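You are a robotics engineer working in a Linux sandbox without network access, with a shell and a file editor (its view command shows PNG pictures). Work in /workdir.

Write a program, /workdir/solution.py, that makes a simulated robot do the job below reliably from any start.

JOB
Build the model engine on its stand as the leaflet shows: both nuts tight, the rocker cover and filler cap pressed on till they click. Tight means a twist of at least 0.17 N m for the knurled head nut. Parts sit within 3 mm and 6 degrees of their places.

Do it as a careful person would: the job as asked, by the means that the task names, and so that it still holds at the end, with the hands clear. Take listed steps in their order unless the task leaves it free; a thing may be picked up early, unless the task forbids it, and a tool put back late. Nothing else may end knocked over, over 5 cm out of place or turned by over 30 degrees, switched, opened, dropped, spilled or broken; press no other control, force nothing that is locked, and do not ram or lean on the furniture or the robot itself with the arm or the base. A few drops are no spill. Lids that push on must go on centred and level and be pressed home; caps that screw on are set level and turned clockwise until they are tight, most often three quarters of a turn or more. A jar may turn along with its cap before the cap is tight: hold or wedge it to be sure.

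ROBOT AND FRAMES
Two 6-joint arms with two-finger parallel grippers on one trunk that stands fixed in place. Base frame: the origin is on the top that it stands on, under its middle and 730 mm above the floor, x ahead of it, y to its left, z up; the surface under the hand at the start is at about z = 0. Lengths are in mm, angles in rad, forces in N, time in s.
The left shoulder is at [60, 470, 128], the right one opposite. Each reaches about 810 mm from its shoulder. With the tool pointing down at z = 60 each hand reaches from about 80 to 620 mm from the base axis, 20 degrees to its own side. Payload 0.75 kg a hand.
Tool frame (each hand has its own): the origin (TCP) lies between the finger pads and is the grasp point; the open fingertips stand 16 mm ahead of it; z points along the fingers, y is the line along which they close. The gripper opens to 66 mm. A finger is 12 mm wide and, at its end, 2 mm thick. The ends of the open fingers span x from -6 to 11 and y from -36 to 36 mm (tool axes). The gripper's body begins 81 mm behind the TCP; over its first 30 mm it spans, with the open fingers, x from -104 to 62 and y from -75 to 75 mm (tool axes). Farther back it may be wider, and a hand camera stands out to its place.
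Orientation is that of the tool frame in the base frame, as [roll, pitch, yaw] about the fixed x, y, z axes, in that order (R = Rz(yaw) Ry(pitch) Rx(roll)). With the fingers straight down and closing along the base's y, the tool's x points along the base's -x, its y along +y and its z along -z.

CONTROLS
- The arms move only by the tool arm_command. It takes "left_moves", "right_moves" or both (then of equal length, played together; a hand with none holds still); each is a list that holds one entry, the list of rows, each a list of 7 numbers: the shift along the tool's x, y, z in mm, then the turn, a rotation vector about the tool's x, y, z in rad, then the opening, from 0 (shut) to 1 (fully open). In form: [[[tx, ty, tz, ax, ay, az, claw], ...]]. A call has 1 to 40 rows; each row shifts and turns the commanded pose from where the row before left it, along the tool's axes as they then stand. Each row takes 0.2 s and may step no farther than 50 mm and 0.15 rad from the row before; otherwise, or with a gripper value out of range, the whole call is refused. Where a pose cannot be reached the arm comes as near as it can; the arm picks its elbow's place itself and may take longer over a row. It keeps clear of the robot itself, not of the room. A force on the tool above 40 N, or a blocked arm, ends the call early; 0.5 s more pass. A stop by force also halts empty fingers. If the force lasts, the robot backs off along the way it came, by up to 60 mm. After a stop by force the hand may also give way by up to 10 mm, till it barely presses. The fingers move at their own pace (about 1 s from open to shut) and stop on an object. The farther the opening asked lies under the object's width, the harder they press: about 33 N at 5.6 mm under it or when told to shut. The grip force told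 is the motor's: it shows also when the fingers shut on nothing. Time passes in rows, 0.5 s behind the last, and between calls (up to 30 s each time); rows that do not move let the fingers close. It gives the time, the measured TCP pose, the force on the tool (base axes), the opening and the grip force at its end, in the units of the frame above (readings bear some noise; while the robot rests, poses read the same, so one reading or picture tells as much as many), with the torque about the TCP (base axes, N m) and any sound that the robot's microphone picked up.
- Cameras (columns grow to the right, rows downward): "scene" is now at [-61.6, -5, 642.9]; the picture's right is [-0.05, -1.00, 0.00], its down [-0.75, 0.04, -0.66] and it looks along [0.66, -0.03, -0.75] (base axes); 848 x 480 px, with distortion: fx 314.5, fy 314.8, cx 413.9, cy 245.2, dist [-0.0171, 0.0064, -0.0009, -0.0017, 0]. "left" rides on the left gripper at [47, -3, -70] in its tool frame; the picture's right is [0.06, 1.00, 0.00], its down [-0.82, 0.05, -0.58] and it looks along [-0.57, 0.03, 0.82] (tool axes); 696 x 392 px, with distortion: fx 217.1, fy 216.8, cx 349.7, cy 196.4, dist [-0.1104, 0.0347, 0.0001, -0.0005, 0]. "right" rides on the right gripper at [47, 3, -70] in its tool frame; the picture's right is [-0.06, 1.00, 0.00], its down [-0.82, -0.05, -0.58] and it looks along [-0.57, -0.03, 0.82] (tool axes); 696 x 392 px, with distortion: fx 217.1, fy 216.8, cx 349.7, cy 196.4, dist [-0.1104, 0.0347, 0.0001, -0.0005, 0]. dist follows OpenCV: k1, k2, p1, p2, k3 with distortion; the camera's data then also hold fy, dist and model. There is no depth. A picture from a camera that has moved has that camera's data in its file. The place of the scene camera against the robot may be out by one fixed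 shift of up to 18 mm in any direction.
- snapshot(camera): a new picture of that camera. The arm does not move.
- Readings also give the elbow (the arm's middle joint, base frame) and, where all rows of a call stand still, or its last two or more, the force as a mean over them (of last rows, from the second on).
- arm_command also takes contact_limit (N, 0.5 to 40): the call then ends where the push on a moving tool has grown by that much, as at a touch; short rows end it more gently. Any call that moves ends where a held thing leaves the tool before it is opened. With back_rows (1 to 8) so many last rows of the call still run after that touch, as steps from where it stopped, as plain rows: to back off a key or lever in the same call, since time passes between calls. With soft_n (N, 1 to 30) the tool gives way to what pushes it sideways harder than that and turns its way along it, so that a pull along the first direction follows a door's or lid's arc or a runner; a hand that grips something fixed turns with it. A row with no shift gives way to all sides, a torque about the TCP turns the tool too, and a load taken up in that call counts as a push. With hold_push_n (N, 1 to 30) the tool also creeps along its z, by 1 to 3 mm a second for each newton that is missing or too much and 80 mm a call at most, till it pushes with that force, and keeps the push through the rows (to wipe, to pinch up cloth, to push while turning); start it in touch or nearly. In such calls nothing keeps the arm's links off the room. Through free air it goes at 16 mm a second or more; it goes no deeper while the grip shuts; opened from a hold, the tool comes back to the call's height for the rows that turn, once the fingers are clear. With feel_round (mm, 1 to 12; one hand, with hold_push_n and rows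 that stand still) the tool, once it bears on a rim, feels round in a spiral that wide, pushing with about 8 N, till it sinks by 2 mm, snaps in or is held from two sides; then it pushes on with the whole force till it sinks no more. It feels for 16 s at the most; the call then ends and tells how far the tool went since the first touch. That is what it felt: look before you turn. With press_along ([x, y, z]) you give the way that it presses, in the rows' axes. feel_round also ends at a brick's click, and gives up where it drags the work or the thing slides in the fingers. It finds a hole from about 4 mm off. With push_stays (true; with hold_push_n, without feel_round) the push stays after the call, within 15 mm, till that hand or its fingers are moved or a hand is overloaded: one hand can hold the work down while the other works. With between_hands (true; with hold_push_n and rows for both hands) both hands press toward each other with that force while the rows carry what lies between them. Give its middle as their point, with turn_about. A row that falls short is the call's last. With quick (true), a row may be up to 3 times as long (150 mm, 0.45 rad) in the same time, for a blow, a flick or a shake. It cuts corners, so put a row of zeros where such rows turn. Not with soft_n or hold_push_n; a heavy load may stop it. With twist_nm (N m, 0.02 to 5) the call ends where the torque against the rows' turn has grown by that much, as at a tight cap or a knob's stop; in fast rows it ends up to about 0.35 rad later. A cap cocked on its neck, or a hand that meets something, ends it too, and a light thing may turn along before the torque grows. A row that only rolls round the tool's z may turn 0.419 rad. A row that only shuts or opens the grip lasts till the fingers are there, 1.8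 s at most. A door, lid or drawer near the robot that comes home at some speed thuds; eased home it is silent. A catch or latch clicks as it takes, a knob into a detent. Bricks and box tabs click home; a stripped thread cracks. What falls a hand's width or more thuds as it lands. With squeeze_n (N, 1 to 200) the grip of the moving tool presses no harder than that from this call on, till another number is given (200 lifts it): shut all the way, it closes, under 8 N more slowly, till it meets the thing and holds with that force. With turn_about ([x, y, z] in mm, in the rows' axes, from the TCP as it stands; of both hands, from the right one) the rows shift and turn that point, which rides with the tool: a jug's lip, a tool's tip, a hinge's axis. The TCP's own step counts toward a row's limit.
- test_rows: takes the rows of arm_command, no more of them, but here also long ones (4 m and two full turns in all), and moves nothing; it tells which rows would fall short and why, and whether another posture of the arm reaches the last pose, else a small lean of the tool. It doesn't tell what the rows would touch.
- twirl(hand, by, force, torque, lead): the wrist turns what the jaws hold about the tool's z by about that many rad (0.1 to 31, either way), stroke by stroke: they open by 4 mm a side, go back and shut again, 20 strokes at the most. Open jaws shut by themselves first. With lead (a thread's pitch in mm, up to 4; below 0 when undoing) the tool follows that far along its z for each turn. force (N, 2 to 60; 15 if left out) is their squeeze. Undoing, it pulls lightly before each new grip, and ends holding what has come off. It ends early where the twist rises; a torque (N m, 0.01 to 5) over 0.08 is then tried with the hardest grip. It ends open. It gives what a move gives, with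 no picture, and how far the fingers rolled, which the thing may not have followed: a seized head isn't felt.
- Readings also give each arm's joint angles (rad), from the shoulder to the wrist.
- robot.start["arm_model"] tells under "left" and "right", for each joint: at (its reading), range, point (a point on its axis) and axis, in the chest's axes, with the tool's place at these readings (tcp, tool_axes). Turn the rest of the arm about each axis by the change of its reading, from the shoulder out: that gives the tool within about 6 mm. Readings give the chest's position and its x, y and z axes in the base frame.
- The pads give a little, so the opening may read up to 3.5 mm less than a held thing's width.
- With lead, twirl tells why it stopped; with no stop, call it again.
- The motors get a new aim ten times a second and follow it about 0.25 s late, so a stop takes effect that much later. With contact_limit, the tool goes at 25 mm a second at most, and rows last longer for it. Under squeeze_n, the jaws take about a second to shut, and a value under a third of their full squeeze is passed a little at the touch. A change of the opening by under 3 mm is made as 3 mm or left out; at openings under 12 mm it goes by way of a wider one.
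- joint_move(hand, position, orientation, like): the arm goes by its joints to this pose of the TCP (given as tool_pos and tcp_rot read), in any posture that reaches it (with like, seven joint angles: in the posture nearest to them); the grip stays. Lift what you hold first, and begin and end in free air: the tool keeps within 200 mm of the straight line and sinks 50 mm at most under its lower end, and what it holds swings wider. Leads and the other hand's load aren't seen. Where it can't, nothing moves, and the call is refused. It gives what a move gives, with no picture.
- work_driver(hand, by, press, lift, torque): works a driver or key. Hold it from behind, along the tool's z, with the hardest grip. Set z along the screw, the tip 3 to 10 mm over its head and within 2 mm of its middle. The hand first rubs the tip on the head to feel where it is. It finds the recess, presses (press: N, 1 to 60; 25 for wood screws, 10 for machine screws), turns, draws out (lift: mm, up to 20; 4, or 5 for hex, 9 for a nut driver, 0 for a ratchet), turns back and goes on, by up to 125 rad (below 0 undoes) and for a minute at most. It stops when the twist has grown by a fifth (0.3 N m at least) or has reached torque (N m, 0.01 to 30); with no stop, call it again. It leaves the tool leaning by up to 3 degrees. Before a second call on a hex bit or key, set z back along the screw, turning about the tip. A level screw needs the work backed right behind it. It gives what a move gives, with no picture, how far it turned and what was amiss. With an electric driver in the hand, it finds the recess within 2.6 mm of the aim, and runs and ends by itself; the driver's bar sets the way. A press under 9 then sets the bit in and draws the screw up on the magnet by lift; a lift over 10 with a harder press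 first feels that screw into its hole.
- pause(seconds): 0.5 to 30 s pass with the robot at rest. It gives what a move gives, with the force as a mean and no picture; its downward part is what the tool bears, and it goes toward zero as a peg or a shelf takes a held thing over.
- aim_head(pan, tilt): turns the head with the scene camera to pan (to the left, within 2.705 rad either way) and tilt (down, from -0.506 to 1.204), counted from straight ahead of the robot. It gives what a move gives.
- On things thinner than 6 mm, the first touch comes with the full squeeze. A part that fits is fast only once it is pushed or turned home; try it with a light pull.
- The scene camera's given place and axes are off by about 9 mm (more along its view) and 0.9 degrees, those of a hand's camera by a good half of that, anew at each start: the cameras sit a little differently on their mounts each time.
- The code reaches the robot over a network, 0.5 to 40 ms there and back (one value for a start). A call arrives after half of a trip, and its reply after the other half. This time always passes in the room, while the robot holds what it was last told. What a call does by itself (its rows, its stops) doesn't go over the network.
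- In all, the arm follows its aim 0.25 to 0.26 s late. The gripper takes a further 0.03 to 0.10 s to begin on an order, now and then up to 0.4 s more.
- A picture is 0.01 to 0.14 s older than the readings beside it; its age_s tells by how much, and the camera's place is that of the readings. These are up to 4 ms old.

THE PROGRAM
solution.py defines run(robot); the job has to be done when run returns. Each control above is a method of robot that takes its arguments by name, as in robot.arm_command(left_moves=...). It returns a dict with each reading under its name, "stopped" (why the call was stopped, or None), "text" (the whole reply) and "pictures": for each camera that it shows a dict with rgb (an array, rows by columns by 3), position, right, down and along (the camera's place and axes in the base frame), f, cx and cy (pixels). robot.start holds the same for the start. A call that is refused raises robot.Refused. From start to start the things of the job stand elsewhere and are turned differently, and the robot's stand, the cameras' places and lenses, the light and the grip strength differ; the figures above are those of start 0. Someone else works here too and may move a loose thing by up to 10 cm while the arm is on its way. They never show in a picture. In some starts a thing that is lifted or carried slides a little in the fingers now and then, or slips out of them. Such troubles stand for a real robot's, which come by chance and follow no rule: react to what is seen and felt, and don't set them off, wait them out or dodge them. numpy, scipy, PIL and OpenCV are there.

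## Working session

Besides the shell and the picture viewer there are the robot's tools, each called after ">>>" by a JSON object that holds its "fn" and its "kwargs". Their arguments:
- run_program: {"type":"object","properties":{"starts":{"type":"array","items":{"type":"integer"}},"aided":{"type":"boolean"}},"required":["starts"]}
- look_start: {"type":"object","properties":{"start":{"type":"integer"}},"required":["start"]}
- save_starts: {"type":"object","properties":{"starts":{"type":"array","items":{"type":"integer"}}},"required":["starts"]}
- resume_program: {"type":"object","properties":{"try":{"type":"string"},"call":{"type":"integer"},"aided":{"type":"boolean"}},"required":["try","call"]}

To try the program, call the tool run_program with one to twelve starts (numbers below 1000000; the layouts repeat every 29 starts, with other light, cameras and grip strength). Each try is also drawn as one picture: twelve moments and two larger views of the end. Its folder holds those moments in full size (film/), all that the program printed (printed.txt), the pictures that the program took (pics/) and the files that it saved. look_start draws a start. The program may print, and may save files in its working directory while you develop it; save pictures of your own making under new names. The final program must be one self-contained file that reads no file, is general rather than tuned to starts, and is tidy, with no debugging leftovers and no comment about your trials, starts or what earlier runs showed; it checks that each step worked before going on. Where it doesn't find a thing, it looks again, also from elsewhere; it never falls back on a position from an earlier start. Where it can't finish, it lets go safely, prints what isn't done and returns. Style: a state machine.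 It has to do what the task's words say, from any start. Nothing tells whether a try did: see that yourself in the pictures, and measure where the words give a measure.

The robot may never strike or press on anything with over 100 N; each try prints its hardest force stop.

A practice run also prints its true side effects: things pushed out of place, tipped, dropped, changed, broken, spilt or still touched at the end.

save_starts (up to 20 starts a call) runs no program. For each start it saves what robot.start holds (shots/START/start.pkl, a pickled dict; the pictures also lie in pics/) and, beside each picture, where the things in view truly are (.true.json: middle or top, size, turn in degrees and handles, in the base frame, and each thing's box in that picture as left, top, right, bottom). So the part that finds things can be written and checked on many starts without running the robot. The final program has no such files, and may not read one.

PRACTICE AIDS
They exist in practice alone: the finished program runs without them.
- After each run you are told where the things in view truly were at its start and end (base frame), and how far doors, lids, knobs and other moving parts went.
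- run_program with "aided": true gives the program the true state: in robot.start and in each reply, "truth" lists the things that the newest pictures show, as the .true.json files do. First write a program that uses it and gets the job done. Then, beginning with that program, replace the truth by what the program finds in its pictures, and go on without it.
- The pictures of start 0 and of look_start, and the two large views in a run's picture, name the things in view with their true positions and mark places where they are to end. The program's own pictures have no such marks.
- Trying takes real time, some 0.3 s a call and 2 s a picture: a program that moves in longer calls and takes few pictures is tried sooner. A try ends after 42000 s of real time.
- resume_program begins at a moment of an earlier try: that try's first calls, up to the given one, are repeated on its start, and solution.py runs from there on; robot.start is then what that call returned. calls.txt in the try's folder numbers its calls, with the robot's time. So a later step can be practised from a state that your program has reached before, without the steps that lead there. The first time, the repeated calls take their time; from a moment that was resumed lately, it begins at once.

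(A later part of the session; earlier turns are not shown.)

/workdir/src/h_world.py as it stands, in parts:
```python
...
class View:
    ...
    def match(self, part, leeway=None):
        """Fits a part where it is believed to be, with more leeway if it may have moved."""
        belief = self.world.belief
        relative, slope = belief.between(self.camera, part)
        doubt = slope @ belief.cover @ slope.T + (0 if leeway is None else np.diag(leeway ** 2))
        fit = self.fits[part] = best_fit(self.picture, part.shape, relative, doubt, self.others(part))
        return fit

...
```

```bash
cd /workdir && cat > dev/lg.sh <<'EOF'
#!/bin/bash
# lg.sh RUN FROMCALL [TOCALL] [v]: log lines between calls (without look lines unless v)
awk -v a=$2 -v b=${3:-99999} -v v=$4 'match($0,/\[[0-9]+\]/){n=substr($0,RSTART+1,RLENGTH-2)+0} n>=a&&n<=b&&(v!=""||$0!~/\] look/)' /workdir/runs/$1/log.txt | sed 's/\.0,/,/g; s/\.0\]/]/g; s/  */ /g' | cut -c1-175
EOF
chmod +x dev/lg.sh; dev/lg.sh 019_start26 62 | head -120
```

```text
 sight [('exhaust stack', 0, 0.38), ('exhaust stack', 180, 0.1)]
 sight [('exhaust stack', 0, 0.52), ('exhaust stack', 0, 0.48), ('exhaust stack', 90, 0.11), ('exhaust stack', 180, 0.09)]
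 ADOPT exhaust stack 0.52 True me [ 431.7 -424.6 38.9] z8.9 y0.0 T0.3 | true [437, -425, 39] [9, 69] y-2.0 T0
== [64] t=150 real=144 CHOOSE radiator 
== [64] t=150 real=145 PICK radiator me [445.4 284.4 54.2] z9.2 y90.7 T0.2 | true [452, 283, 54] [9, 99] y-90.0 T0
 move radiator left cost 0.6 mounts True lean [0, 0] goal [355.5 50.7 24.9] T0
== [76] t=168 real=161 INSERT radiator me [446.6 282.9 89.7] z44.7 y90.3 T0.2 | true [453, 282, 91] [46, 136] y-90.0 T0
 align [0. 0. 0.] [-1. 1.6 0. ] 0.2 0.3
 align [0. 0. 0.] [ 0.6 -0.3 -0. ] 0.2 6.4
 sink 12.0 F0 -> 4.5 [ 0.2 0.2 -0. ] [ 0.6 -0.1 2.5]
 sink 9.5 F0 -> -1.6 [ 0.2 0.1 -0. ] [ 1.3 -2.3 11. ]
 sink 3.4 F0 -> -1.6 [ 0.2 0.1 -0. ] [ 2.3 -2.2 11.3]
 sink 3.4 F5 -> -1.6 [ 0.4 -0.5 -0. ] [ 1.2 -1.8 14.9]
== [90] t=184 real=184 CHECK radiator me [355.2 50.6 70.1] z25.1 y90.1 T0.0 | true [362, 50, 70] [25, 115] y-90.0 T0
 seated True [ 0. 0.1 -0.2 -0. 0.4]
== [92] t=186 real=186 CHOOSE oil filter 
== [92] t=186 real=187 PICK oil filter me [202.3 170.6 28.3] z11.3 y-0.1 T0.3 | true [210, 171, 26] [9, 43] y34.0 T0
 move oil filter left cost 1.9 mounts True lean [20, 20] goal [313.3 5.2 25.1] T0
== [103] t=196 real=196 INSERT oil filter me [202.8 171.1 63.8] z46.8 y0.3 T1.4 | true [210, 171, 62] [45, 80] y34.0 T2
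 align [0. 0. 0.] [ 1.4 0.6 -0. ] 0.0 4.1
 align [0. 0. 0.] [ 0.5 0.1 -0. ] 0.0 2.0
 sink 8.0 F0 -> 4.2 [ 0.9 0.5 -0. ] [-0.4 1.8 1.2]
 sink 9.2 F0 -> 0.6 [ 1.2 0.5 -0. ] [-3. 6. 9.4]
 sink 5.6 F0 -> 0.7 [ 1.2 0.5 -0. ] [-1.9 0.7 8.5]
 sink 5.7 F5 -> 0.3 [ 1.2 0. -0. ] [-2.9 1.6 14.7]
== [117] t=213 real=226 CHECK oil filter me [313.8 5. 42.1] z25.1 y-90.3 T0.1 | true [321, 5, 42] [25, 59] y-56.0 T1
 seated True [ 0.2 0.1 0. -0. 0.1]
== [119] t=215 real=228 CHOOSE block 
== [119] t=215 real=228 PICK block me [456.7 96.9 30. ] z9.0 y86.6 T0.2 | true [463, 96, 30] [9, 51] y86.0 T0
 move block left cost 2.2 mounts True lean [20, 20] goal [356.3 -47. 53.1] T0
== [131] t=234 real=243 INSERT block me [456.6 97. 66. ] z45.0 y86.5 T0.1 | true [463, 96, 66] [44, 87] y86.0 T0
 align [0. 0. 0.] [ 1.3 0.6 -0. ] 0.4 4.1
 align [0. 0. 0.] [-0.3 -0.2 0. ] -0.0 2.9
 sink 8.9 F0 -> 71.4 [ 0. -0.5 0. ] [ 5.6 -7.9 1.5]
 sink 12.0 F0 -> 64.6 [ 0.4 -0.7 0. ] [ 4.9 -4.3 3.7]
 sink 12.0 F0 -> 64.5 [ 0.4 -1.2 0. ] [ 3. -4. 6.3]
 sink 6.0 F5 -> 64.4 [ 0.3 -1.7 0. ] [ 4.2 -4.8 9.2]
 sink 5.0 F0 -> 64.5 [ 0.4 -1.6 0. ] [ 2.4 -2.2 4.8]
 sink 5.0 F5 -> 64.4 [ 0.3 -1.8 0. ] [ 1.9 -3. 10.3]
 sink 5.0 F10 -> 64.5 [ 0.2 -2. 0. ] [ 1.6 -1.3 10.8]
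 sink 5.0 F15 -> 64.4 [ 0.1 -2.3 0. ] [ 4. -4.4 18.2]
 sink 5.0 F20 -> 64.3 [ 0.1 -2.6 0. ] [ 5.4 -5.2 23.4]
 sink 5.0 F25 -> 64.2 [ 0.1 -2.8 0. ] [ 5.5 -4.8 32.1]
 align [0.5 0.2 0. ] [ 0.4 -0.5 0. ] -0.0 6.9
 sink 12.0 F0 -> 71.4 [ 0.6 0. -0. ] [ 5.3 -7.9 1.3]
 sink 12.0 F0 -> 58.1 [ 1.1 -0.5 0. ] [ 3.3 -6.5 1.2]
 sink 12.0 F0 -> 44.2 [ 0.2 -0.1 0. ] [-2.2 3.7 1.2]
 sink 12.0 F0 -> 33.0 [ 0.1 -0.5 0. ] [-0.5 0.9 3. ]
 sink 12.0 F0 -> 20.2 [ 0.1 -0.3 0. ] [ 0.6 -0.4 3.4]
 sink 12.0 F0 -> 9.8 [ 0.1 -0.5 0. ] [-1.1 0.8 3.1]
 sink 12.0 F0 -> 0.7 [ 0.3 -0.3 0. ] [-1.8 3.5 6.8]
 sink 5.7 F0 -> 0.5 [ 0.4 -0.6 0. ] [-0.8 2.8 10. ]
 sink 5.5 F5 -> 0.2 [ 0.5 -1. 0. ] [-2.9 3.4 11.5]
== [174] t=282 real=342 CHECK block me [355.8 -46.8 74. ] z53.0 y89.8 T0.2 | true [362, -48, 74] [53, 95] y89.0 T1
 seated True [ 0.5 -0.1 0.1 0.3 -0.2]
== [176] t=284 real=344 CHOOSE piston 
== [176] t=284 real=345 PICK piston me [236.1 258.3 21. ] z9.0 y-1.1 T0.0 | true [243, 259, 21] [9, 33] y-155.0 T0
 move piston left cost 2.4 mounts True lean [30, 30] goal [355.6 -84.9 85.1] T0
== [187] t=297 real=356 INSERT piston me [236.5 258.5 58.3] z46.3 y-0.7 T0.8 | true [243, 258, 57] [45, 69] y-154.0 T0
 align [0. 0. 0.] [-0.2 0. 0. ] -0.0 3.0
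 sink 9.0 F0 -> 28.2 [ 0.3 -0.7 -0. ] [ 0.3 -0.2 4.7]
 sink 3.0 F0 -> 28.2 [ 0.3 -0.7 -0. ] [-0.3 1.6 3.8]
 sink 3.0 F5 -> 24.9 [ 0.1 -0.5 -0. ] [0.2 2.4 8.4]
 sink 3.4 F0 -> 22.9 [ 0.5 -0.5 -0. ] [0.3 0.8 8.3]
== [199] t=310 real=379 PUSH piston me [355.5 -85.2 75.1] z63.1 y-60.3 T0.2 | true [362, -86, 97] [85, 109] y146.0 T1
 sink 12.0 F0 -> 19.0 [0. 0. 0.] [ 1.7 0.7 10.4]
 sink 12.0 F0 -> 13.2 [0. 0. 0.] [ 0. -0.5 8.4]
 sink 12.0 F0 -> 7.4 [0. 0. 0.] [ 0.7 0. 12.4]
 sink 8.9 F0 -> 7.4 [0. 0. 0.] [-1. -3. 15.1]
 sink 6.0 F5 -> 7.4 [0. 0. 0.] [ 0.3 -1.3 15.1]
 sink 6.0 F10 -> 7.3 [0. 0. 0.] [ 0.3 -0.6 20.5]
 sink 6.0 F15 -> 7.3 [0. 0. 0.] [ 0.8 -0.6 25.3]
 sink 6.0 F20 -> 7.5 [0. 0. 0.] [-0.9 -1.2 28.1]
Setback: the piston stuck in its bore
== [212] t=332 real=420 RECOVER piston me [355.6 -84.8 75.1] z63.1 y-60.2 T0.2 | true [362, -86, 97] [85, 109] y146.0 T1
== [214] t=335 real=428 PUSH piston me [355.6 -84.8 75.1] z63.1 y-60.2 T0.2 | true [362, -86, 97] [85, 109] y146.0 T1
 sink 12.0 F0 -> 15.5 [0. 0. 0.] [0.7 0.4 2.5]
 sink 12.0 F0 -> 7.6 [0. 0. 0.] [-0.4 0.7 6.4]
 sink 9.1 F0 -> 7.2 [0. 0. 0.] [-0.4 -1.6 12.9]
 sink 6.0 F5 -> 7.1 [0. 0. 0.] [ 0.3 -0.2 15.2]
 sink 6.0 F10 -> 6.9 [0. 0. 0.] [ 0.1 -0.7 21.1]
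 sink 6.0 F15 -> 6.8 [0. 0. 0.] [-1.4 -2.1 23.6]
 sink 6.0 F20 -> 6.6 [0. 0. 0.] [-1.6 -3.2 33. ]
Setback: the piston stuck in its bore
== [226] t=352 real=460 RECOVER piston me [354.5 -88.6 75.1] z63.1 y-61.9 T0.2 | true [361, -90, 82] [70, 94] y144.0 T2
== [228] t=355 real=470 PUSH piston me [354.5 -88.6 75.1] z63.1 y-61.9 T0.2 | true [361, -90, 82] [70, 94] y144.0 T2
 sink 12.0 F0 -> 12.0 [0. 0. 0.] [-0.4 0.9 2.1]
 sink 12.0 F0 -> 6.9 [0. 0. 0.] [-0.1 -1.2 13.1]
 sink 8.4 F0 -> 6.9 [0. 0. 0.] [-1.8 -1.4 15.7]
 sink 6.0 F5 -> 6.9 [0. 0. 0.] [-0.7 -1.4 16.2]
 sink 6.0 F10 -> 7.0 [0. 0. 0.] [ 0.4 -0.9 23.1]
 sink 6.0 F15 -> 6.9 [0. 0. 0.] [ 0.3 -1. 27.6]
 sink 6.0 F20 -> 6.6 [0. 0. 0.] [ 0.3 -2.1 32.4]
Setback: the piston stuck in its bore
== [239] t=370 real=504 RECOVER piston me [353.6 -91.8 75.2] z63.2 y-62.7 T0.2 | true [360, -93, 82] [70, 94] y143.0 T1
== [241] t=373 real=514 PUSH piston me [353.6 -91.8 75.2] z63.2 y-62.7 T0.2 | true [360, -93, 82] [70, 94] y143.0 T1
 sink 12.0 F0 -> 14.1 [0. 0. 0.] [-0.2 0.2 2.2]
 sink 12.0 F0 -> 7.2 [0. 0. 0.] [ 0.4 0.6 12.4]
 sink 8.7 F0 -> 7.2 [0. 0. 0.] [-0.3 -1.7 12.8]
 sink 6.0 F5 -> 7.2 [0. 0. 0.] [ 0.3 -0.5 15.4]
 sink 6.0 F10 -> 7.1 [0. 0. 0.] [ 0.4 -1.9 20.5]
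 sink 6.0 F15 -> 7.2 [0. 0. 0.] [ 0.7 0.8 27.4]
 sink 6.0 F20 -> 7.1 [0. 0. 0.] [ 0.8 -0.4 33.7]
Setback: the piston stuck in its bore
== [252] t=389 real=546 RECOVER piston me [353.8 -93. 75.2] z63.2 y-62.9 T0.2 | true [360, -94, 82] [70, 94] y143.0 T1
== [254] t=392 real=558 PUSH piston me [353.8 -93. 75.2] z63.2 y-62.9 T0.2 | true [360, -94, 82] [70, 94] y143.0 T1
 sink 12.0 F0 -> 9.7 [0. 0. 0.] [ 1.1 -0.3 2. ]
 sink 11.2 F0 -> 7.0 [0. 0. 0.] [ 0.3 0.6 15.2]
 sink 6.0 F5 -> 6.9 [0. 0. 0.] [-0.7 -1.2 19.7]
 sink 6.0 F10 -> 6.8 [0. 0. 0.] [ 0.4 -1.1 22.8]
 sink 6.0 F15 -> 6.7 [0. 0. 0.] [-1.6 -3.8 26.2]
 sink 6.0 F20 -> 6.5 [0. 0. 0.] [ 0.4 -1.6 35.5]
Setback: the piston stuck in its bore
== [265] t=407 real=589 RECOVER piston me [354.6 -93.3 75.2] z63.2 y-62.7 T0.2 | true [361, -94, 82] [70, 94] y143.0 T1
== [267] t=411 real=602 PUSH piston me [354.6 -93.3 75.2] z63.2 y-62.7 T0.2 | true [361, -94, 82] [70, 94] y143.0 T1
 [268] arm_command stopped in row 3 (right hand): the held thing left the tool; the commanded pose is now the measured one {}
Setback: stopped in row 3 (right hand): the held thing left the tool; the commanded pose is now the measured one
== [268] t=412 real=605 FINISH piston me [354.6 -93.3 75.2] z63.2 y-62.7 T0.2 | true [361, -94, 82] [70, 94] y143.0 T1
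Stopped because stopped in row 3 (right hand): the held thing left the tool; the commanded pose is now the measured one. Not done: piston, piston, piston, piston, gasket, head
END 270 416.4 608 62
```

```bash
cd /workdir && wc -l src/*.py dev/*.py && cat solution.py && ls runs
```

```text
   103 src/a_geometry.py
   127 src/b_shape.py
   377 src/c_kit.py
    51 src/d_linkage.py
   152 src/e_belief.py
   189 src/f_picture.py
   162 src/g_arm.py
   132 src/h_world.py
   215 src/i_finding.py
   336 src/j_plan.py
   138 src/k_scout.py
   275 src/l_handling.py
   182 src/m_job.py
    22 dev/calib.py
    18 dev/calls.py
    29 dev/col.py
    50 dev/g_fing.py
    10 dev/g_leaf.py
    40 dev/g_parts.py
    22 dev/g_round.py
    23 dev/g_stand.py
    14 dev/g_stand2.py
    91 dev/geo.py
    40 dev/harness.py
    30 dev/kin.py
    62 dev/lib.py
   139 dev/mech.py
    18 dev/ov.py
    15 dev/plot.py
     8 dev/runs.py
    11 dev/sub.py
     7 dev/t_edge.py
    46 dev/t_est.py
    16 dev/t_mask.py
    40 dev/t_plan.py
     9 dev/t_rect.py
     3 dev/t_show.py
    32 dev/t_small.py
    22 dev/t_survey.py
    16 dev/t_trim.py
    22 dev/t_z.py
    15 dev/tab.py
    16 dev/x_col.py
    31 dev/x_jit.py
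    37 dev/x_job.py
    30 dev/x_nut.py
    23 dev/x_prof.py
  3446 total
import sys; sys.path[:0]=['/workdir/dev']
import harness,x_job
def run(robot): harness.main(robot,x_job.body)
002_start1
004_start26
005_start26
006_start2
006_start21
006_start5
007_start8
007_start9
008_start26
009_start10
010_start0
011_start0
012_start0
012_start13
013_start13
014_start0
015_start13
016_start1
016_start11
016_start12
016_start2
016_start20
016_start22
016_start24
016_start28
016_start4
016_start6
016_start7
016_start8
017_start14
017_start26
018_start13
018_start26
019_start14
019_start26
```

```bash
cd /workdir && cat src/a_geometry.py src/b_shape.py src/c_kit.py
```

```text
from dataclasses import dataclass, replace
from functools import cache, cached_property
from itertools import product

import cv2
import numpy as np
from scipy.spatial.transform import Rotation

# ----------------------------------------------------------------------------
# Poses: 4 x 4 matrices, in mm
# ----------------------------------------------------------------------------

DEG = np.pi / 180
X, Y, Z = np.eye(3)
NIL = np.zeros(3)
DOWN = np.diag([-1.0, 1.0, -1.0])


def rot(vector):
    return cv2.Rodrigues(np.array(vector, float))[0]


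def rotvec(matrix):
    return Rotation.from_matrix(matrix).as_rotvec()


def pose(place=NIL, axes=np.eye(3)):
    m = np.eye(4)
    m[:3, :3], m[:3, 3] = axes, place
    return m


def inverse(m):
    return pose(-m[:3, :3].T @ m[:3, 3], m[:3, :3].T)


def apply(m, points):
    return np.asarray(points, float) @ m[:3, :3].T + m[:3, 3]


def nudge(twist):
    """The pose for a shift and a rotation vector."""
    return pose(twist[:3], rot(twist[3:]))


def twist_of(m):
    return np.r_[m[:3, 3], rotvec(m[:3, :3])]


def adjoint(m):
    """Carries a small twist from the inner frame of a pose to its outer frame."""
    a = np.zeros((6, 6))
    a[:3, :3] = a[3:, 3:] = m[:3, :3]
    a[:3, 3:] = cross(m[:3, 3], m[:3, :3].T).T
    return a


def cross(a, b):
    return a[..., [1, 2, 0]] * b[..., [2, 0, 1]] - a[..., [2, 0, 1]] * b[..., [1, 2, 0]]


def length(v):
    return np.sqrt(np.einsum('...i,...i', v, v))


def unit(v):
    return v / (length(v)[..., None] + 1e-12)


def wrap(angle):
    return (angle + np.pi) % (2 * np.pi) - np.pi


def bearing(v):
    return np.arctan2(v[1], v[0])


def swing(a, b):
    """The shortest rotation vector that takes direction a to direction b."""
    axis = cross(a, b)
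    return unit(axis) * np.arctan2(length(axis), np.dot(a, b))


def lattice(*levels):
    return np.stack(np.meshgrid(*levels, indexing='ij'), -1).reshape(-1, len(levels))


def ring(count):
    angles = np.arange(count) * 2 * np.pi / count
    return np.c_[np.cos(angles), np.sin(angles), np.zeros(count)]


def spin(angle):
    return pose(NIL, rot(angle * Z))


def blend(a, b, share):
    """The pose that far along the straight way from a to b."""
    return a @ nudge(share * twist_of(inverse(a) @ b))


def tilt_of(m):
    return np.arccos(np.clip(m[2, 2], -1, 1))
from a_geometry import *
# ----------------------------------------------------------------------------
# Shapes: the edges by which a part is found in a picture, and its bulk
# ----------------------------------------------------------------------------

LIGHT, DARK, RED, YELLOW, BLUE, NOT_GREEN, ANY = range(7)
INKS = np.array([[.33, .33, .33], [-.33, -.33, -.33], [1, -1, 0], [.5, .5, -1], [-1, 0, 1], [.7, -.9, .7],
                 [.33, .33, .33]])
GREY, SCARLET, COPPER, BROWN, BRASS, NAVY = np.array(
    [[0, 0, 0], [24, -12, -12], [17, -3, -14], [8, -2, -6], [14, 7, -21], [-16, -3, 19]]) / 100


class Shape:
    """Edge points run anticlockwise round a face, which has more of their ink than what lies outside.

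    A point counts where its face is turned to the camera and its back face is not.
    An edge with a radius is the outline of a rod or a rounded corner about that line.
    """

    def __init__(self):
        self.rows, self.paints = np.zeros((0, 15)), np.zeros((0, 9))
        self.boxes, self.drums, self.ribs = [], [], None

    def points(self, places, tangents, ink, face=NIL, back=NIL, radius=0.0):
        rows = np.zeros((len(places), 15))
        rows[:, 0:3], rows[:, 3:6], rows[:, 6:9], rows[:, 9:12] = places, tangents, face, back
        rows[:, 12:] = radius, ink, len(self.rows)
        self.rows = np.vstack([self.rows, rows])

    def line(self, a, b, count, ink, **how):
        a, b = np.array(a, float), np.array(b, float)
        self.points(a + np.outer(np.linspace(0, 1, count + 2)[1:-1], b - a), unit(b - a), ink, **how)

    def circle(self, x, y, z, r, count, ink, which='top', radius=0.0):
        """A level circle: on a 'top' or 'under' face, the outline of a 'far' rim or a 'foot', or a 'band' round it."""
        out, sign = ring(count), 1 if which in ('top', 'far') else -1
        places, tangents = (x, y, z - sign * radius) + out * (r - radius), cross(Z, out)
        if which in ('top', 'under'):
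            self.points(places, sign * tangents, ink, sign * Z)
        elif which == 'band':
            self.points(places, tangents, ink, out)
        else:
            self.points(places, sign * tangents, ink, sign * Z, out, radius)
            self.points(places, -sign * tangents, ink, out, sign * Z, radius)

    def patch(self, places, normals, tint):
        """Points of its surface that have a tint."""
        self.paints = np.vstack([self.paints, np.hstack(np.broadcast_arrays(places, normals, tint))])

    def sleeve(self, heights, r, tint):
        for z in heights:
            self.patch(z * Z + r * ring(12), ring(12), tint)

    def rod(self, x, y, z0, z1, r, count, ink):
        self.line((x, y, z0), (x, y, z1), count, ink, radius=r)
        self.line((x, y, z1), (x, y, z0), count, ink, radius=r)

    def rectangle(self, x0, x1, y0, y1, z, counts, ink, which='top', radius=0.0):
        """A level rectangle, of the same three kinds as a circle."""
        z += radius if which == 'foot' else -radius
        x0, x1, y0, y1 = x0 + radius, x1 - radius, y0 + radius, y1 - radius
        corners = [(x0, y0, z), (x1, y0, z), (x1, y1, z), (x0, y1, z)]
        for i, out in enumerate((-Y, X, Y, -X)):
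            a, b = corners[i], corners[(i + 1) % 4]
            if which == 'foot':
                self.line(a, b, counts[i % 2], ink, face=out, radius=radius)
            else:
                self.line(a, b, counts[i % 2], ink, face=Z, back=out if which == 'far' else NIL, radius=radius)

    def uprights(self, x0, x1, y0, y1, z0, z1, count, ink, radius=0.0):
        """The upright edges of a box, where they are its outline."""
        x0, x1, y0, y1 = x0 + radius, x1 - radius, y0 + radius, y1 - radius
        sides = (-X, -Y, X, Y, -X)
        for i, (x, y) in enumerate([(x0, y0), (x1, y0), (x1, y1), (x0, y1)]):
            self.line((x, y, z0), (x, y, z1), count, ink, face=sides[i], back=sides[i + 1], radius=radius)
            self.line((x, y, z1), (x, y, z0), count, ink, face=sides[i + 1], back=sides[i], radius=radius)

    def box(self, x0, x1, y0, y1, z0, z1):
        self.boxes.append(np.array([[x0, y0, z0], [x1, y1, z1]], float))

    def drum(self, x, y, r, z0, z1):
        self.drums.append((x, y, r, z0, z1))

    def pieces(self):
        """The corners of each convex piece of its bulk."""
        return ([lattice(*box.T) for box in self.boxes]
                + [np.vstack([(x, y, z) + r * ring(16) for z in (z0, z1)]) for x, y, r, z0, z1 in self.drums])

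    @cached_property
    def corners(self):
        return np.vstack(self.pieces())

    def filling(self, spacing):
        """Points throughout its bulk."""
        points = [lattice(*(np.linspace(a, b, int((b - a) / spacing) + 2) for a, b in box.T)) for box in self.boxes]
        for corners in self.pieces()[len(self.boxes):]:
            middle = corners.mean(0)
            points += [corners, middle + (corners - middle) * (0.5, 0.5, 1), middle + (corners - middle) * (1, 1, 0.3)]
        return np.vstack(points)

    def edges(self, eye):
        """The edge points as seen from the eye, and which of them are turned to it."""
        places, tangents, radius = self.rows[:, 0:3], self.rows[:, 3:6], self.rows[:, 12:13]
        view = eye - places
        across = view - tangents * (view * tangents).sum(1)[:, None]
        sine = np.minimum(radius / length(across)[:, None], 1)
        out = unit(cross(tangents, across)) * np.sqrt(1 - sine ** 2) + unit(across) * sine
        face, back = ((unit(view) * self.rows[:, i:i + 3]).sum(1) for i in (6, 9))
        shown = ((face > 0.05) | ~self.rows[:, 6:9].any(1)) & (back <= 0.05) & (length(across) > 0.2 * length(view))
        return places + radius * out, shown

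    def hides(self, points, eye, grow):
        """Which points lie behind or in this shape's bulk, grown by a margin."""
        ray = eye - points
        ray[np.abs(ray) < 1e-9] = 1e-9
        hidden = np.zeros(len(points), bool)
        for low, high in self.boxes:
            t0, t1 = (low - grow - points) / ray, (high + grow - points) / ray
            hidden |= np.maximum(np.minimum(t0, t1).max(1), 0) < np.minimum(np.maximum(t0, t1).min(1), 1)
        for x, y, r, z0, z1 in self.drums:
            off = points[:, :2] - (x, y)
            a, b = (ray[:, :2] ** 2).sum(1), (off * ray[:, :2]).sum(1)
            root = np.sqrt(np.maximum(b * b - a * ((off * off).sum(1) - (r + grow) ** 2), 0))
            t0, t1 = (z0 - grow - points[:, 2]) / ray[:, 2], (z1 + grow - points[:, 2]) / ray[:, 2]
            enter = np.maximum(np.maximum((-b - root) / a, np.minimum(t0, t1)), 0)
            hidden |= enter < np.minimum(np.minimum((root - b) / a, np.maximum(t0, t1)), 1)
        return hidden
from b_shape import *
# ----------------------------------------------------------------------------
# The kit. Each part's origin is the middle of its underside; the stand's lies
# under the middle of the engine, with x away from the radiator.
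# ----------------------------------------------------------------------------

BOARD_TOP, FEET = 9.0, 4.0
BOARD_HALF = np.array([160.0, 380.0])
STUDS = (-56.0, 56.0)
BORES = (-37.5, -12.5, 12.5, 37.5)
PLATE = (-65, 65, -26, 26)
BASE_TOP, DECK_TOP, BLOCK_TOP, GASKET_TOP, HEAD_TOP, COVER_TOP, STUD_TOP = 16.0, 44.0, 86.0, 87.5, 107.5, 124.5, 121.0


def board_shape():
    s = Shape()
    s.rectangle(-160, 160, -380, 380, BOARD_TOP, (50, 110), NOT_GREEN)
    return s


def fixtures_shape():
    """What is fixed to the board: the radiator's holder and a peg."""
    s = Shape()
    s.box(52, 128, 314, 346, 0, 21)
    s.drum(44, -329, 7, 0, 23)
    return s


def leaflet_shape():
    """The card that leans back from its foot behind the board."""
    s = Shape()
    top = np.array([161.0, 0.0, 256.0])
    corners = [216 * Y, -216 * Y, top - 216 * Y, top + 216 * Y]
    for i in range(4):
        s.line(corners[i], corners[(i + 1) % 4], 40, LIGHT)
    for step in range(24):
        s.box(top[0] * step / 24, top[0], -216, 216, 0, top[2] * (step + 1) / 24)
    return s


def robot_shape():
    """The feet of the arms and of the camera's mast, in the base frame."""
    s = Shape()
    for y in (-465, 470):
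        s.drum(40, y, 122, 0, 25)
        s.drum(50, y, 75, 0, 170)
    s.drum(0, 0, 55, 0, 30)
    s.drum(-5, 0, 42, 0, 250)
    return s


def stand_shape():
    s = Shape()
    base = (-111.8, 95.8, -57.7, 57.7)
    s.box(*base, FEET, BASE_TOP)
    s.rectangle(*base, BASE_TOP, (40, 22), RED, 'far', 1.5)
    s.rectangle(*base, FEET, (40, 22), DARK, 'foot', 1.5)
    s.box(-109, -85, -33, 33, BASE_TOP, 26.2)
    s.rectangle(-109, -85, -33, 33, 26.2, (8, 22), LIGHT)
    s.rectangle(-104.4, -89.6, -28.3, 28.3, 26.2, (6, 20), DARK)
    s.drum(-52, -42, 13.6, BASE_TOP, 26.4)
    s.circle(-52, -42, 26.4, 13.6, 28, LIGHT)
    s.circle(-52, -42, 26.4, 10.0, 24, DARK)
    s.box(-66, 66, -26, 26, 40, DECK_TOP)
    s.box(-58, 58, -21, 21, BASE_TOP, DECK_TOP)
    for side in (-1, 1):
        s.line((-60, 25.8 * side, DECK_TOP), (60, 25.8 * side, DECK_TOP), 16, ANY)
        for x in (-22, 40):
            s.rectangle(x - 5.7, x + 5.7, *sorted((31.6 * side, 18 * side)), 25.6, (4, 5), LIGHT)
    for x in STUDS:
        s.drum(x, 0, 2.8, DECK_TOP, STUD_TOP)
        s.rod(x, 0, DECK_TOP, 120, 2.75, 20, ANY)
    s.box(66, 78, -27, 27, 18, 72)
    s.box(78, 92, -21, 21, 24, 66)
    s.box(-72, -66, -16, 16, 24, 82)
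    s.box(-82, -77, -23, 23, 42, 86)
    return s


def block_shape():
    s = Shape()
    s.box(*PLATE, 0, 42)
    s.rectangle(*PLATE, 42, (36, 16), RED)
    s.rectangle(*PLATE, 0.2, (30, 14), RED, 'foot')
    s.uprights(*PLATE, 0, 42, 12, RED)
    for x in BORES:
        s.circle(x, 0, 42, 10.3, 24, DARK)
    for x in STUDS:
        s.circle(x, 0, 42, 3.5, 12, DARK)
    s.patch(lattice((-50, -25, 0, 25, 50), (-19, 19), [42]), Z, SCARLET)
    for side in (-1, 1):
        s.patch(lattice((-50, -25, 0, 25, 50), [26 * side], (8, 34)), side * Y, SCARLET)
    return s


def gasket_shape():
    s = Shape()
    s.box(*PLATE, -0.5, 1.5)
    s.rectangle(*PLATE, 1.5, (36, 16), RED, 'far')
    s.rectangle(*PLATE, 0.5, (36, 16), RED, 'foot')
    for x in BORES:
        s.circle(x, 0, 1.5, 10.25, 24, ANY)
    for x in STUDS:
        s.circle(x, 0, 1.5, 3.45, 12, ANY)
    s.patch(lattice((-50, -25, 0, 25, 50), (-19, 19), [1.5]), Z, COPPER)
    return s


def head_shape():
    s = Shape()
    s.box(*PLATE, 0, 20)
    s.rectangle(*PLATE, 20, (36, 16), LIGHT)
    s.uprights(*PLATE, 0, 20, 5, ANY)
    s.rectangle(*PLATE, 0, (20, 10), ANY, 'foot')
    for x in STUDS:
        s.circle(x, 0, 20, 3.55, 14, DARK)
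    rail = (-33.4, 33.4, -11.4, 11.4)
    s.box(*rail, 19, 27)
    s.rectangle(*rail, 27, (24, 10), DARK, 'far')
    s.rectangle(*rail, 20, (24, 10), DARK, 'foot')
    s.drum(0, 44, 9.4, 8, 28)
    s.drum(0, 44, 5.3, 27, 38)
    s.rod(0, 44, 13, 28, 9.4, 8, YELLOW)
    s.rod(0, 44, 29, 38, 5.3, 4, YELLOW)
    s.circle(0, 44, 28, 9.4, 18, YELLOW, 'far')
    s.circle(0, 44, 38, 5.3, 16, ANY)
    s.box(-24, 24, 26, 40, 8, 15)
    s.drum(28, -38.5, 7.7, 3, 15.5)
    s.drum(28, -38.5, 4, 14, 27)
    s.rod(28, -38.5, 3, 15.5, 7.7, 5, RED)
    s.circle(28, -38.5, 15.5, 7.7, 18, RED, 'far')
    s.circle(28, -38.5, 27, 4, 14, ANY)
    s.box(-31, 31, -43, -26, 4, 12)
    s.patch(lattice((-45, 0, 45), (-19, 19), [20]), Z, GREY)
    s.patch((0, 44, 28) + 7 * ring(6), Z, BRASS)
    return s


def cover_shape():
    s = Shape()
    body = (-39, 39, -17, 17)
    s.box(*body, 0, 17)
    s.rectangle(*body, 17, (30, 14), RED, 'far', 1.5)
    s.rectangle(*body, 0, (30, 14), RED, 'foot', 1.5)
    s.uprights(*body, 1, 16, 5, RED, 1.5)
    s.drum(0, 0, 4.3, 16, 23)
    s.circle(0, 0, 22.6, 4.3, 16, ANY, 'far')
    s.circle(0, 0, 17, 4.3, 16, ANY, 'band')
    s.rod(0, 0, 17, 22.6, 4.3, 3, ANY)
    s.patch(lattice((-36, -8, 8, 36), (-14, 14), [17]), Z, SCARLET)
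    return s


def radiator_shape():
    s = Shape()
    tank, core = (-6.7, 6.7, -28, 28), (-6.1, 6.1, -27.1, 27.1)
    s.box(*tank, 73.5, 86.5)
    s.drum(0, 0, 4, 85, 90)
    s.rectangle(*tank, 86.5, (6, 22), YELLOW, 'far', 2)
    s.rectangle(*tank, 73.5, (6, 22), YELLOW, 'foot', 2)
    s.uprights(*tank, 74.5, 85.5, 4, YELLOW, 2)
    s.box(*core, 0, 75)
    s.uprights(*core, 13, 73.5, 16, ANY)
    s.rectangle(*core, 12, (4, 16), BLUE, 'foot')
    s.box(*tank, 1, 11)
    s.rectangle(*tank, 0, (4, 16), YELLOW, 'foot', 2)
    s.patch(lattice([0], (-22, -11, 11, 22), [86.5]), Z, BRASS)
    return s


def piston_shape():
    s = Shape()
    s.drum(0, 0, 10, 0, 23.6)
    s.circle(0, 0, 23.4, 5.46, 24, DARK)
    s.circle(0, 0, 24, 9.9, 28, ANY, 'far', 1.0)
    s.circle(0, 0, 21.4, 9.9, 24, LIGHT, 'band')
    s.rod(0, 0, 1, 23, 9.7, 6, ANY)
    s.circle(0, 0, 0, 9.9, 16, ANY, 'foot', 1.0)
    s.circle(0, 0, 15.8, 9.9, 16, DARK, 'band')
    s.patch(24 * Z + 2.5 * ring(8), Z, BROWN)
    s.sleeve((5, 12), 10, GREY)
    return s


def lying_piston_shape():
    """Polished faces that stand upright mirror the table, so a fallen part shows other edges."""
    s = Shape()
    s.drum(0, 0, 9, 0, 23.6)
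    s.rod(0, 0, 0, 23, 9.15, 14, LIGHT)
    s.circle(0, 0, 0.5, 9.5, 32, LIGHT, 'band')
    s.circle(0, 0, 16.5, 9.5, 20, DARK, 'band')
    s.circle(0, 0, 23.5, 9.5, 32, DARK, 'band')
    s.sleeve((5, 12), 10, GREY)
    s.ribs = np.arange(15.5, 21.5, 0.5)
    return s


def filter_shape():
    s = Shape()
    s.drum(0, 0, 9.8, 0, 31)
    s.drum(0, 0, 7, 29, 34)
    s.circle(0, 0, 33.7, 9.6, 28, BLUE, 'far', 3.5)
    s.rod(0, 0, 1, 18, 9.6, 8, BLUE)
    s.rod(0, 0, 24.3, 30, 9.6, 4, BLUE)
    s.circle(0, 0, 24.3, 9.7, 24, DARK, 'band')
    s.circle(0, 0, 18.1, 10, 24, LIGHT, 'band')
    s.circle(0, 0, 0.3, 9.6, 24, BLUE, 'foot', 1.0)
    s.patch(34 * Z + 3 * ring(4), Z, NAVY)
    s.sleeve((4, 13, 28), 9.7, NAVY)
    return s


def nut_shape():
    s = Shape()
    s.drum(0, 0, 11.4, 4, 14)
    s.drum(0, 0, 6.5, 0, 6)
    s.circle(0, 0, 14, 11.2, 32, YELLOW, 'far', 0.5)
    s.circle(0, 0, 14, 3.0, 16, DARK)
    s.rod(0, 0, 5, 13, 11.3, 4, YELLOW)
    s.circle(0, 0, 4.4, 11.2, 28, YELLOW, 'foot', 0.5)
    s.circle(0, 0, 0, 3.0, 16, DARK, 'under')
    s.circle(0, 0, 0, 6.5, 16, ANY, 'band')
    s.patch(14 * Z + 8 * ring(6), Z, BRASS)
    s.patch(4 * Z + 9 * ring(6), -Z, BRASS)
    s.sleeve([9], 11.3, BRASS)
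    return s


def cap_shape():
    s = Shape()
    s.drum(0, 0, 8.4, 0, 13.5)
    s.circle(0, 0, 14, 8.2, 28, YELLOW, 'far', 1.5)
    s.rod(0, 0, 2, 12, 8.3, 6, YELLOW)
    s.circle(0, 0, 1.2, 8.3, 28, YELLOW, 'foot', 0.5)
    s.circle(0, 0, 0, 4.3, 16, DARK, 'under')
    s.patch(14 * Z + np.vstack([0 * ring(4), 4 * ring(4)]), Z, BRASS)
    s.sleeve([7], 8.3, BRASS)
    return s


def stack_shape():
    s = Shape()
    s.drum(0, 0, 7.5, 0, 22)
    s.drum(0, 0, 9, 20, 45)
    s.drum(0, 0, 5.5, 43, 60)
    s.circle(0, 0, 60, 4.1, 18, DARK)
    s.circle(0, 0, 60, 5.55, 18, ANY, 'far')
    s.rod(0, 0, 50, 60, 5.55, 4, ANY)
    s.rod(0, 0, 21, 45, 8.9, 10, ANY)
    s.circle(0, 0, 45, 9, 24, ANY)
    s.rod(0, 0, 0, 16, 7.45, 6, ANY)
    s.circle(0, 0, 0, 7.45, 14, ANY, 'foot')
    s.sleeve((8, 28, 38, 55), 5.5, GREY)
    return s


def lying_stack_shape():
    s = Shape()
    s.drum(0, 0, 5, 0, 60)
    for low, high, r in ((0, 16, 6.5), (21, 45, 7.3), (50, 60, 4.6)):
        s.rod(0, 0, low, high, r, (high - low) // 2, LIGHT)
    s.circle(0, 0, 0, 7, 20, LIGHT, 'band')
    s.circle(0, 0, 60, 5, 20, DARK, 'band')
    s.sleeve((8, 28, 38, 55), 5.5, GREY)
    s.ribs = np.r_[16:21:0.5, 45:50:0.5]
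    return s


def cleaner_shape():
    s = Shape()
    s.drum(0, 0, 20.2, 0, 15)
    s.drum(0, 0, 12, 13, 17)
    s.circle(0, 0, 14.7, 21, 48, ANY, 'far', 1.0)
    s.circle(0, 0, 13.4, 21, 48, LIGHT, 'band')
    s.circle(0, 0, 0, 20.2, 36, DARK, 'foot')
    s.rod(0, 0, 0, 12, 20.2, 4, DARK)
    s.patch(16 * Z + 15 * ring(10), Z, GREY)
    s.sleeve([6], 20, GREY)
    return s


TIP, WIDEST = 16.5, 66.0
FINGER_TIP = np.array([[8.5, 0.3, 17.1], [-1.5, 0.0, 16.2]])
FINGER_ROOT = np.array([[18.6, 25.5, -36.5], [-25.4, 6.7, -49.2]])
FINGER_WINDOW = np.array([[5.3, 4.9, -20.9], [9.5, 6.9, -43.0], [21.8, 7.2, -55.8], [2.8, 6.9, -55.9]])


def fingers_shape(width):
    """The outlines of both fingers in the tool frame, as their own camera sees them."""
    s = Shape()
    for a, b, count in ((FINGER_ROOT[0], FINGER_TIP[0], 24), (*FINGER_TIP, 6), (FINGER_TIP[1], FINGER_ROOT[1], 24),
                        (*FINGER_WINDOW[:2], 8), (*FINGER_WINDOW[2:], 8)):
        a, b = a + Y * width / 2, b + Y * width / 2
        s.line(a, b, count, DARK)
        s.line(b * (1, -1, 1), a * (1, -1, 1), count, DARK)
    return s


def finger_points(width, side, back=0.0):
    """Points over one finger, which widens and thickens from its tip; back widens it away from the camera."""
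    depth, across, through = lattice(np.r_[0:20:4, 20:64:7, 95], np.linspace(0, 1, 5), np.linspace(0, 1, 3)).T
    low, high = np.maximum(-1.5 - back - 0.365 * depth, -27), np.interp(depth, (0, 53, 66), (8.5, 18.6, 28))
    inner, outer = 0.1 * depth, np.interp(depth, (0, 54), (2, 26))
    return np.c_[low + (high - low) * across, side * (width / 2 + inner + (outer - inner) * through), TIP - depth]


def palm_shape():
    """The gripper behind its fingers: rail, camera, bracket and wrist."""
    s = Shape()
    s.box(-38, 30, -77, 77, -102, -78)
    s.box(30, 62, -13, 13, -90, -66)
    s.box(-106, -38, -24, 24, -138, -95)
    s.box(-36, 36, -36, 36, -225, -102)
    return s


@dataclass(eq=False)
class Kind:
    """What there is to know of one sort of part."""
    name: str
    shape: Shape
    height: float
    ways: int               # in how many turns about z it looks the same
    width: float = 0        # between the fingers
    pinch: float = 0        # the height at which they take it
    lowest: float = 0       # how far down its side their tips may reach
    host: str = ''          # what it goes onto
    seats: tuple = ()       # its places there
    depth: float = 0        # how far it slides in
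    rest: float = 0         # how far over its seat it is let go
    force: float = 0        # how hard it may be pushed to make it start
    clicks: bool = False
    squeeze: float = 200
    lying: Shape = None

    @cached_property
    def size(self):
        return length(self.shape.corners[:, :2]).max()

    def shape_at(self, world):
        return self.lying if self.lying and abs(world[2, 2]) < 0.7 else self.shape

    @cached_property
    def alike(self):
        return [spin(2 * np.pi * i / self.ways) for i in range(self.ways)]

    def most_like(self, world, model):
        """Of the poses that look the same as a given one, the nearest to a model."""
        if self.ways == ROUND:
            return pose(world[:3, 3], rot(swing(model[:3, 2], world[:3, 2])) @ model[:3, :3])
        return max((world @ turn for turn in self.alike), key=lambda m: m[:3, 0] @ model[:3, 0])


def on_studs(height, xs=(0,)):
    return dict(host='stand', seats=tuple((x, 0, height) for x in xs), depth=STUD_TOP - height)


ROUND = 24
KINDS = [  # in the order of the leaflet
    Kind('radiator', radiator_shape(), 90, 2, 56, 79, 74, 'stand', ((-97, 0, BASE_TOP),), 10.3, force=10),
    Kind('oil filter', filter_shape(), 34, ROUND, 20, 25, 20, 'stand', ((-52, -42, BASE_TOP),), 10.6, force=20),
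    Kind('block', block_shape(), 42, 2, 52, 31, 21, **on_studs(DECK_TOP)),
    Kind('piston', piston_shape(), 24, ROUND, 20, 16, 11, 'block', tuple((x, 0, 10) for x in BORES), 32, rest=22,
         force=20, lying=lying_piston_shape()),
    Kind('gasket', gasket_shape(), 1.5, 2, 52, 0.7, -5, **on_studs(BLOCK_TOP), rest=5, squeeze=12),
    Kind('head', head_shape(), 27, 1, 23, 24, 20.5, **on_studs(GASKET_TOP)),
    Kind('nut', nut_shape(), 14, ROUND, 23, 9, 3, **on_studs(HEAD_TOP, STUDS), rest=5.5),
    Kind('rocker cover', cover_shape(), 17, 2, 34, 9, 3, 'head', ((0, 0, 20),), 7, clicks=True),
    Kind('filler cap', cap_shape(), 14, ROUND, 17, 7, 3, 'rocker cover', ((0, 0, 17),), 6, clicks=True),
    Kind('exhaust stack', stack_shape(), 60, ROUND, 18, 33, 25, 'head', ((28, -38.5, 15.5),), 11.5,
         force=20, lying=lying_stack_shape()),
    Kind('air cleaner', cleaner_shape(), 18, ROUND, 41, 8, 3, 'head', ((0, 44, 28),), 10, force=20),
]
STAND = Kind('stand', stand_shape(), 60, 1, 52, 42, 36)
BOARD = Kind('board', board_shape(), BOARD_TOP, 2)
LEAFLET = Kind('leaflet', leaflet_shape(), 256, 1)
PALM, FIXTURES, ROBOT = palm_shape(), fixtures_shape(), robot_shape()
```

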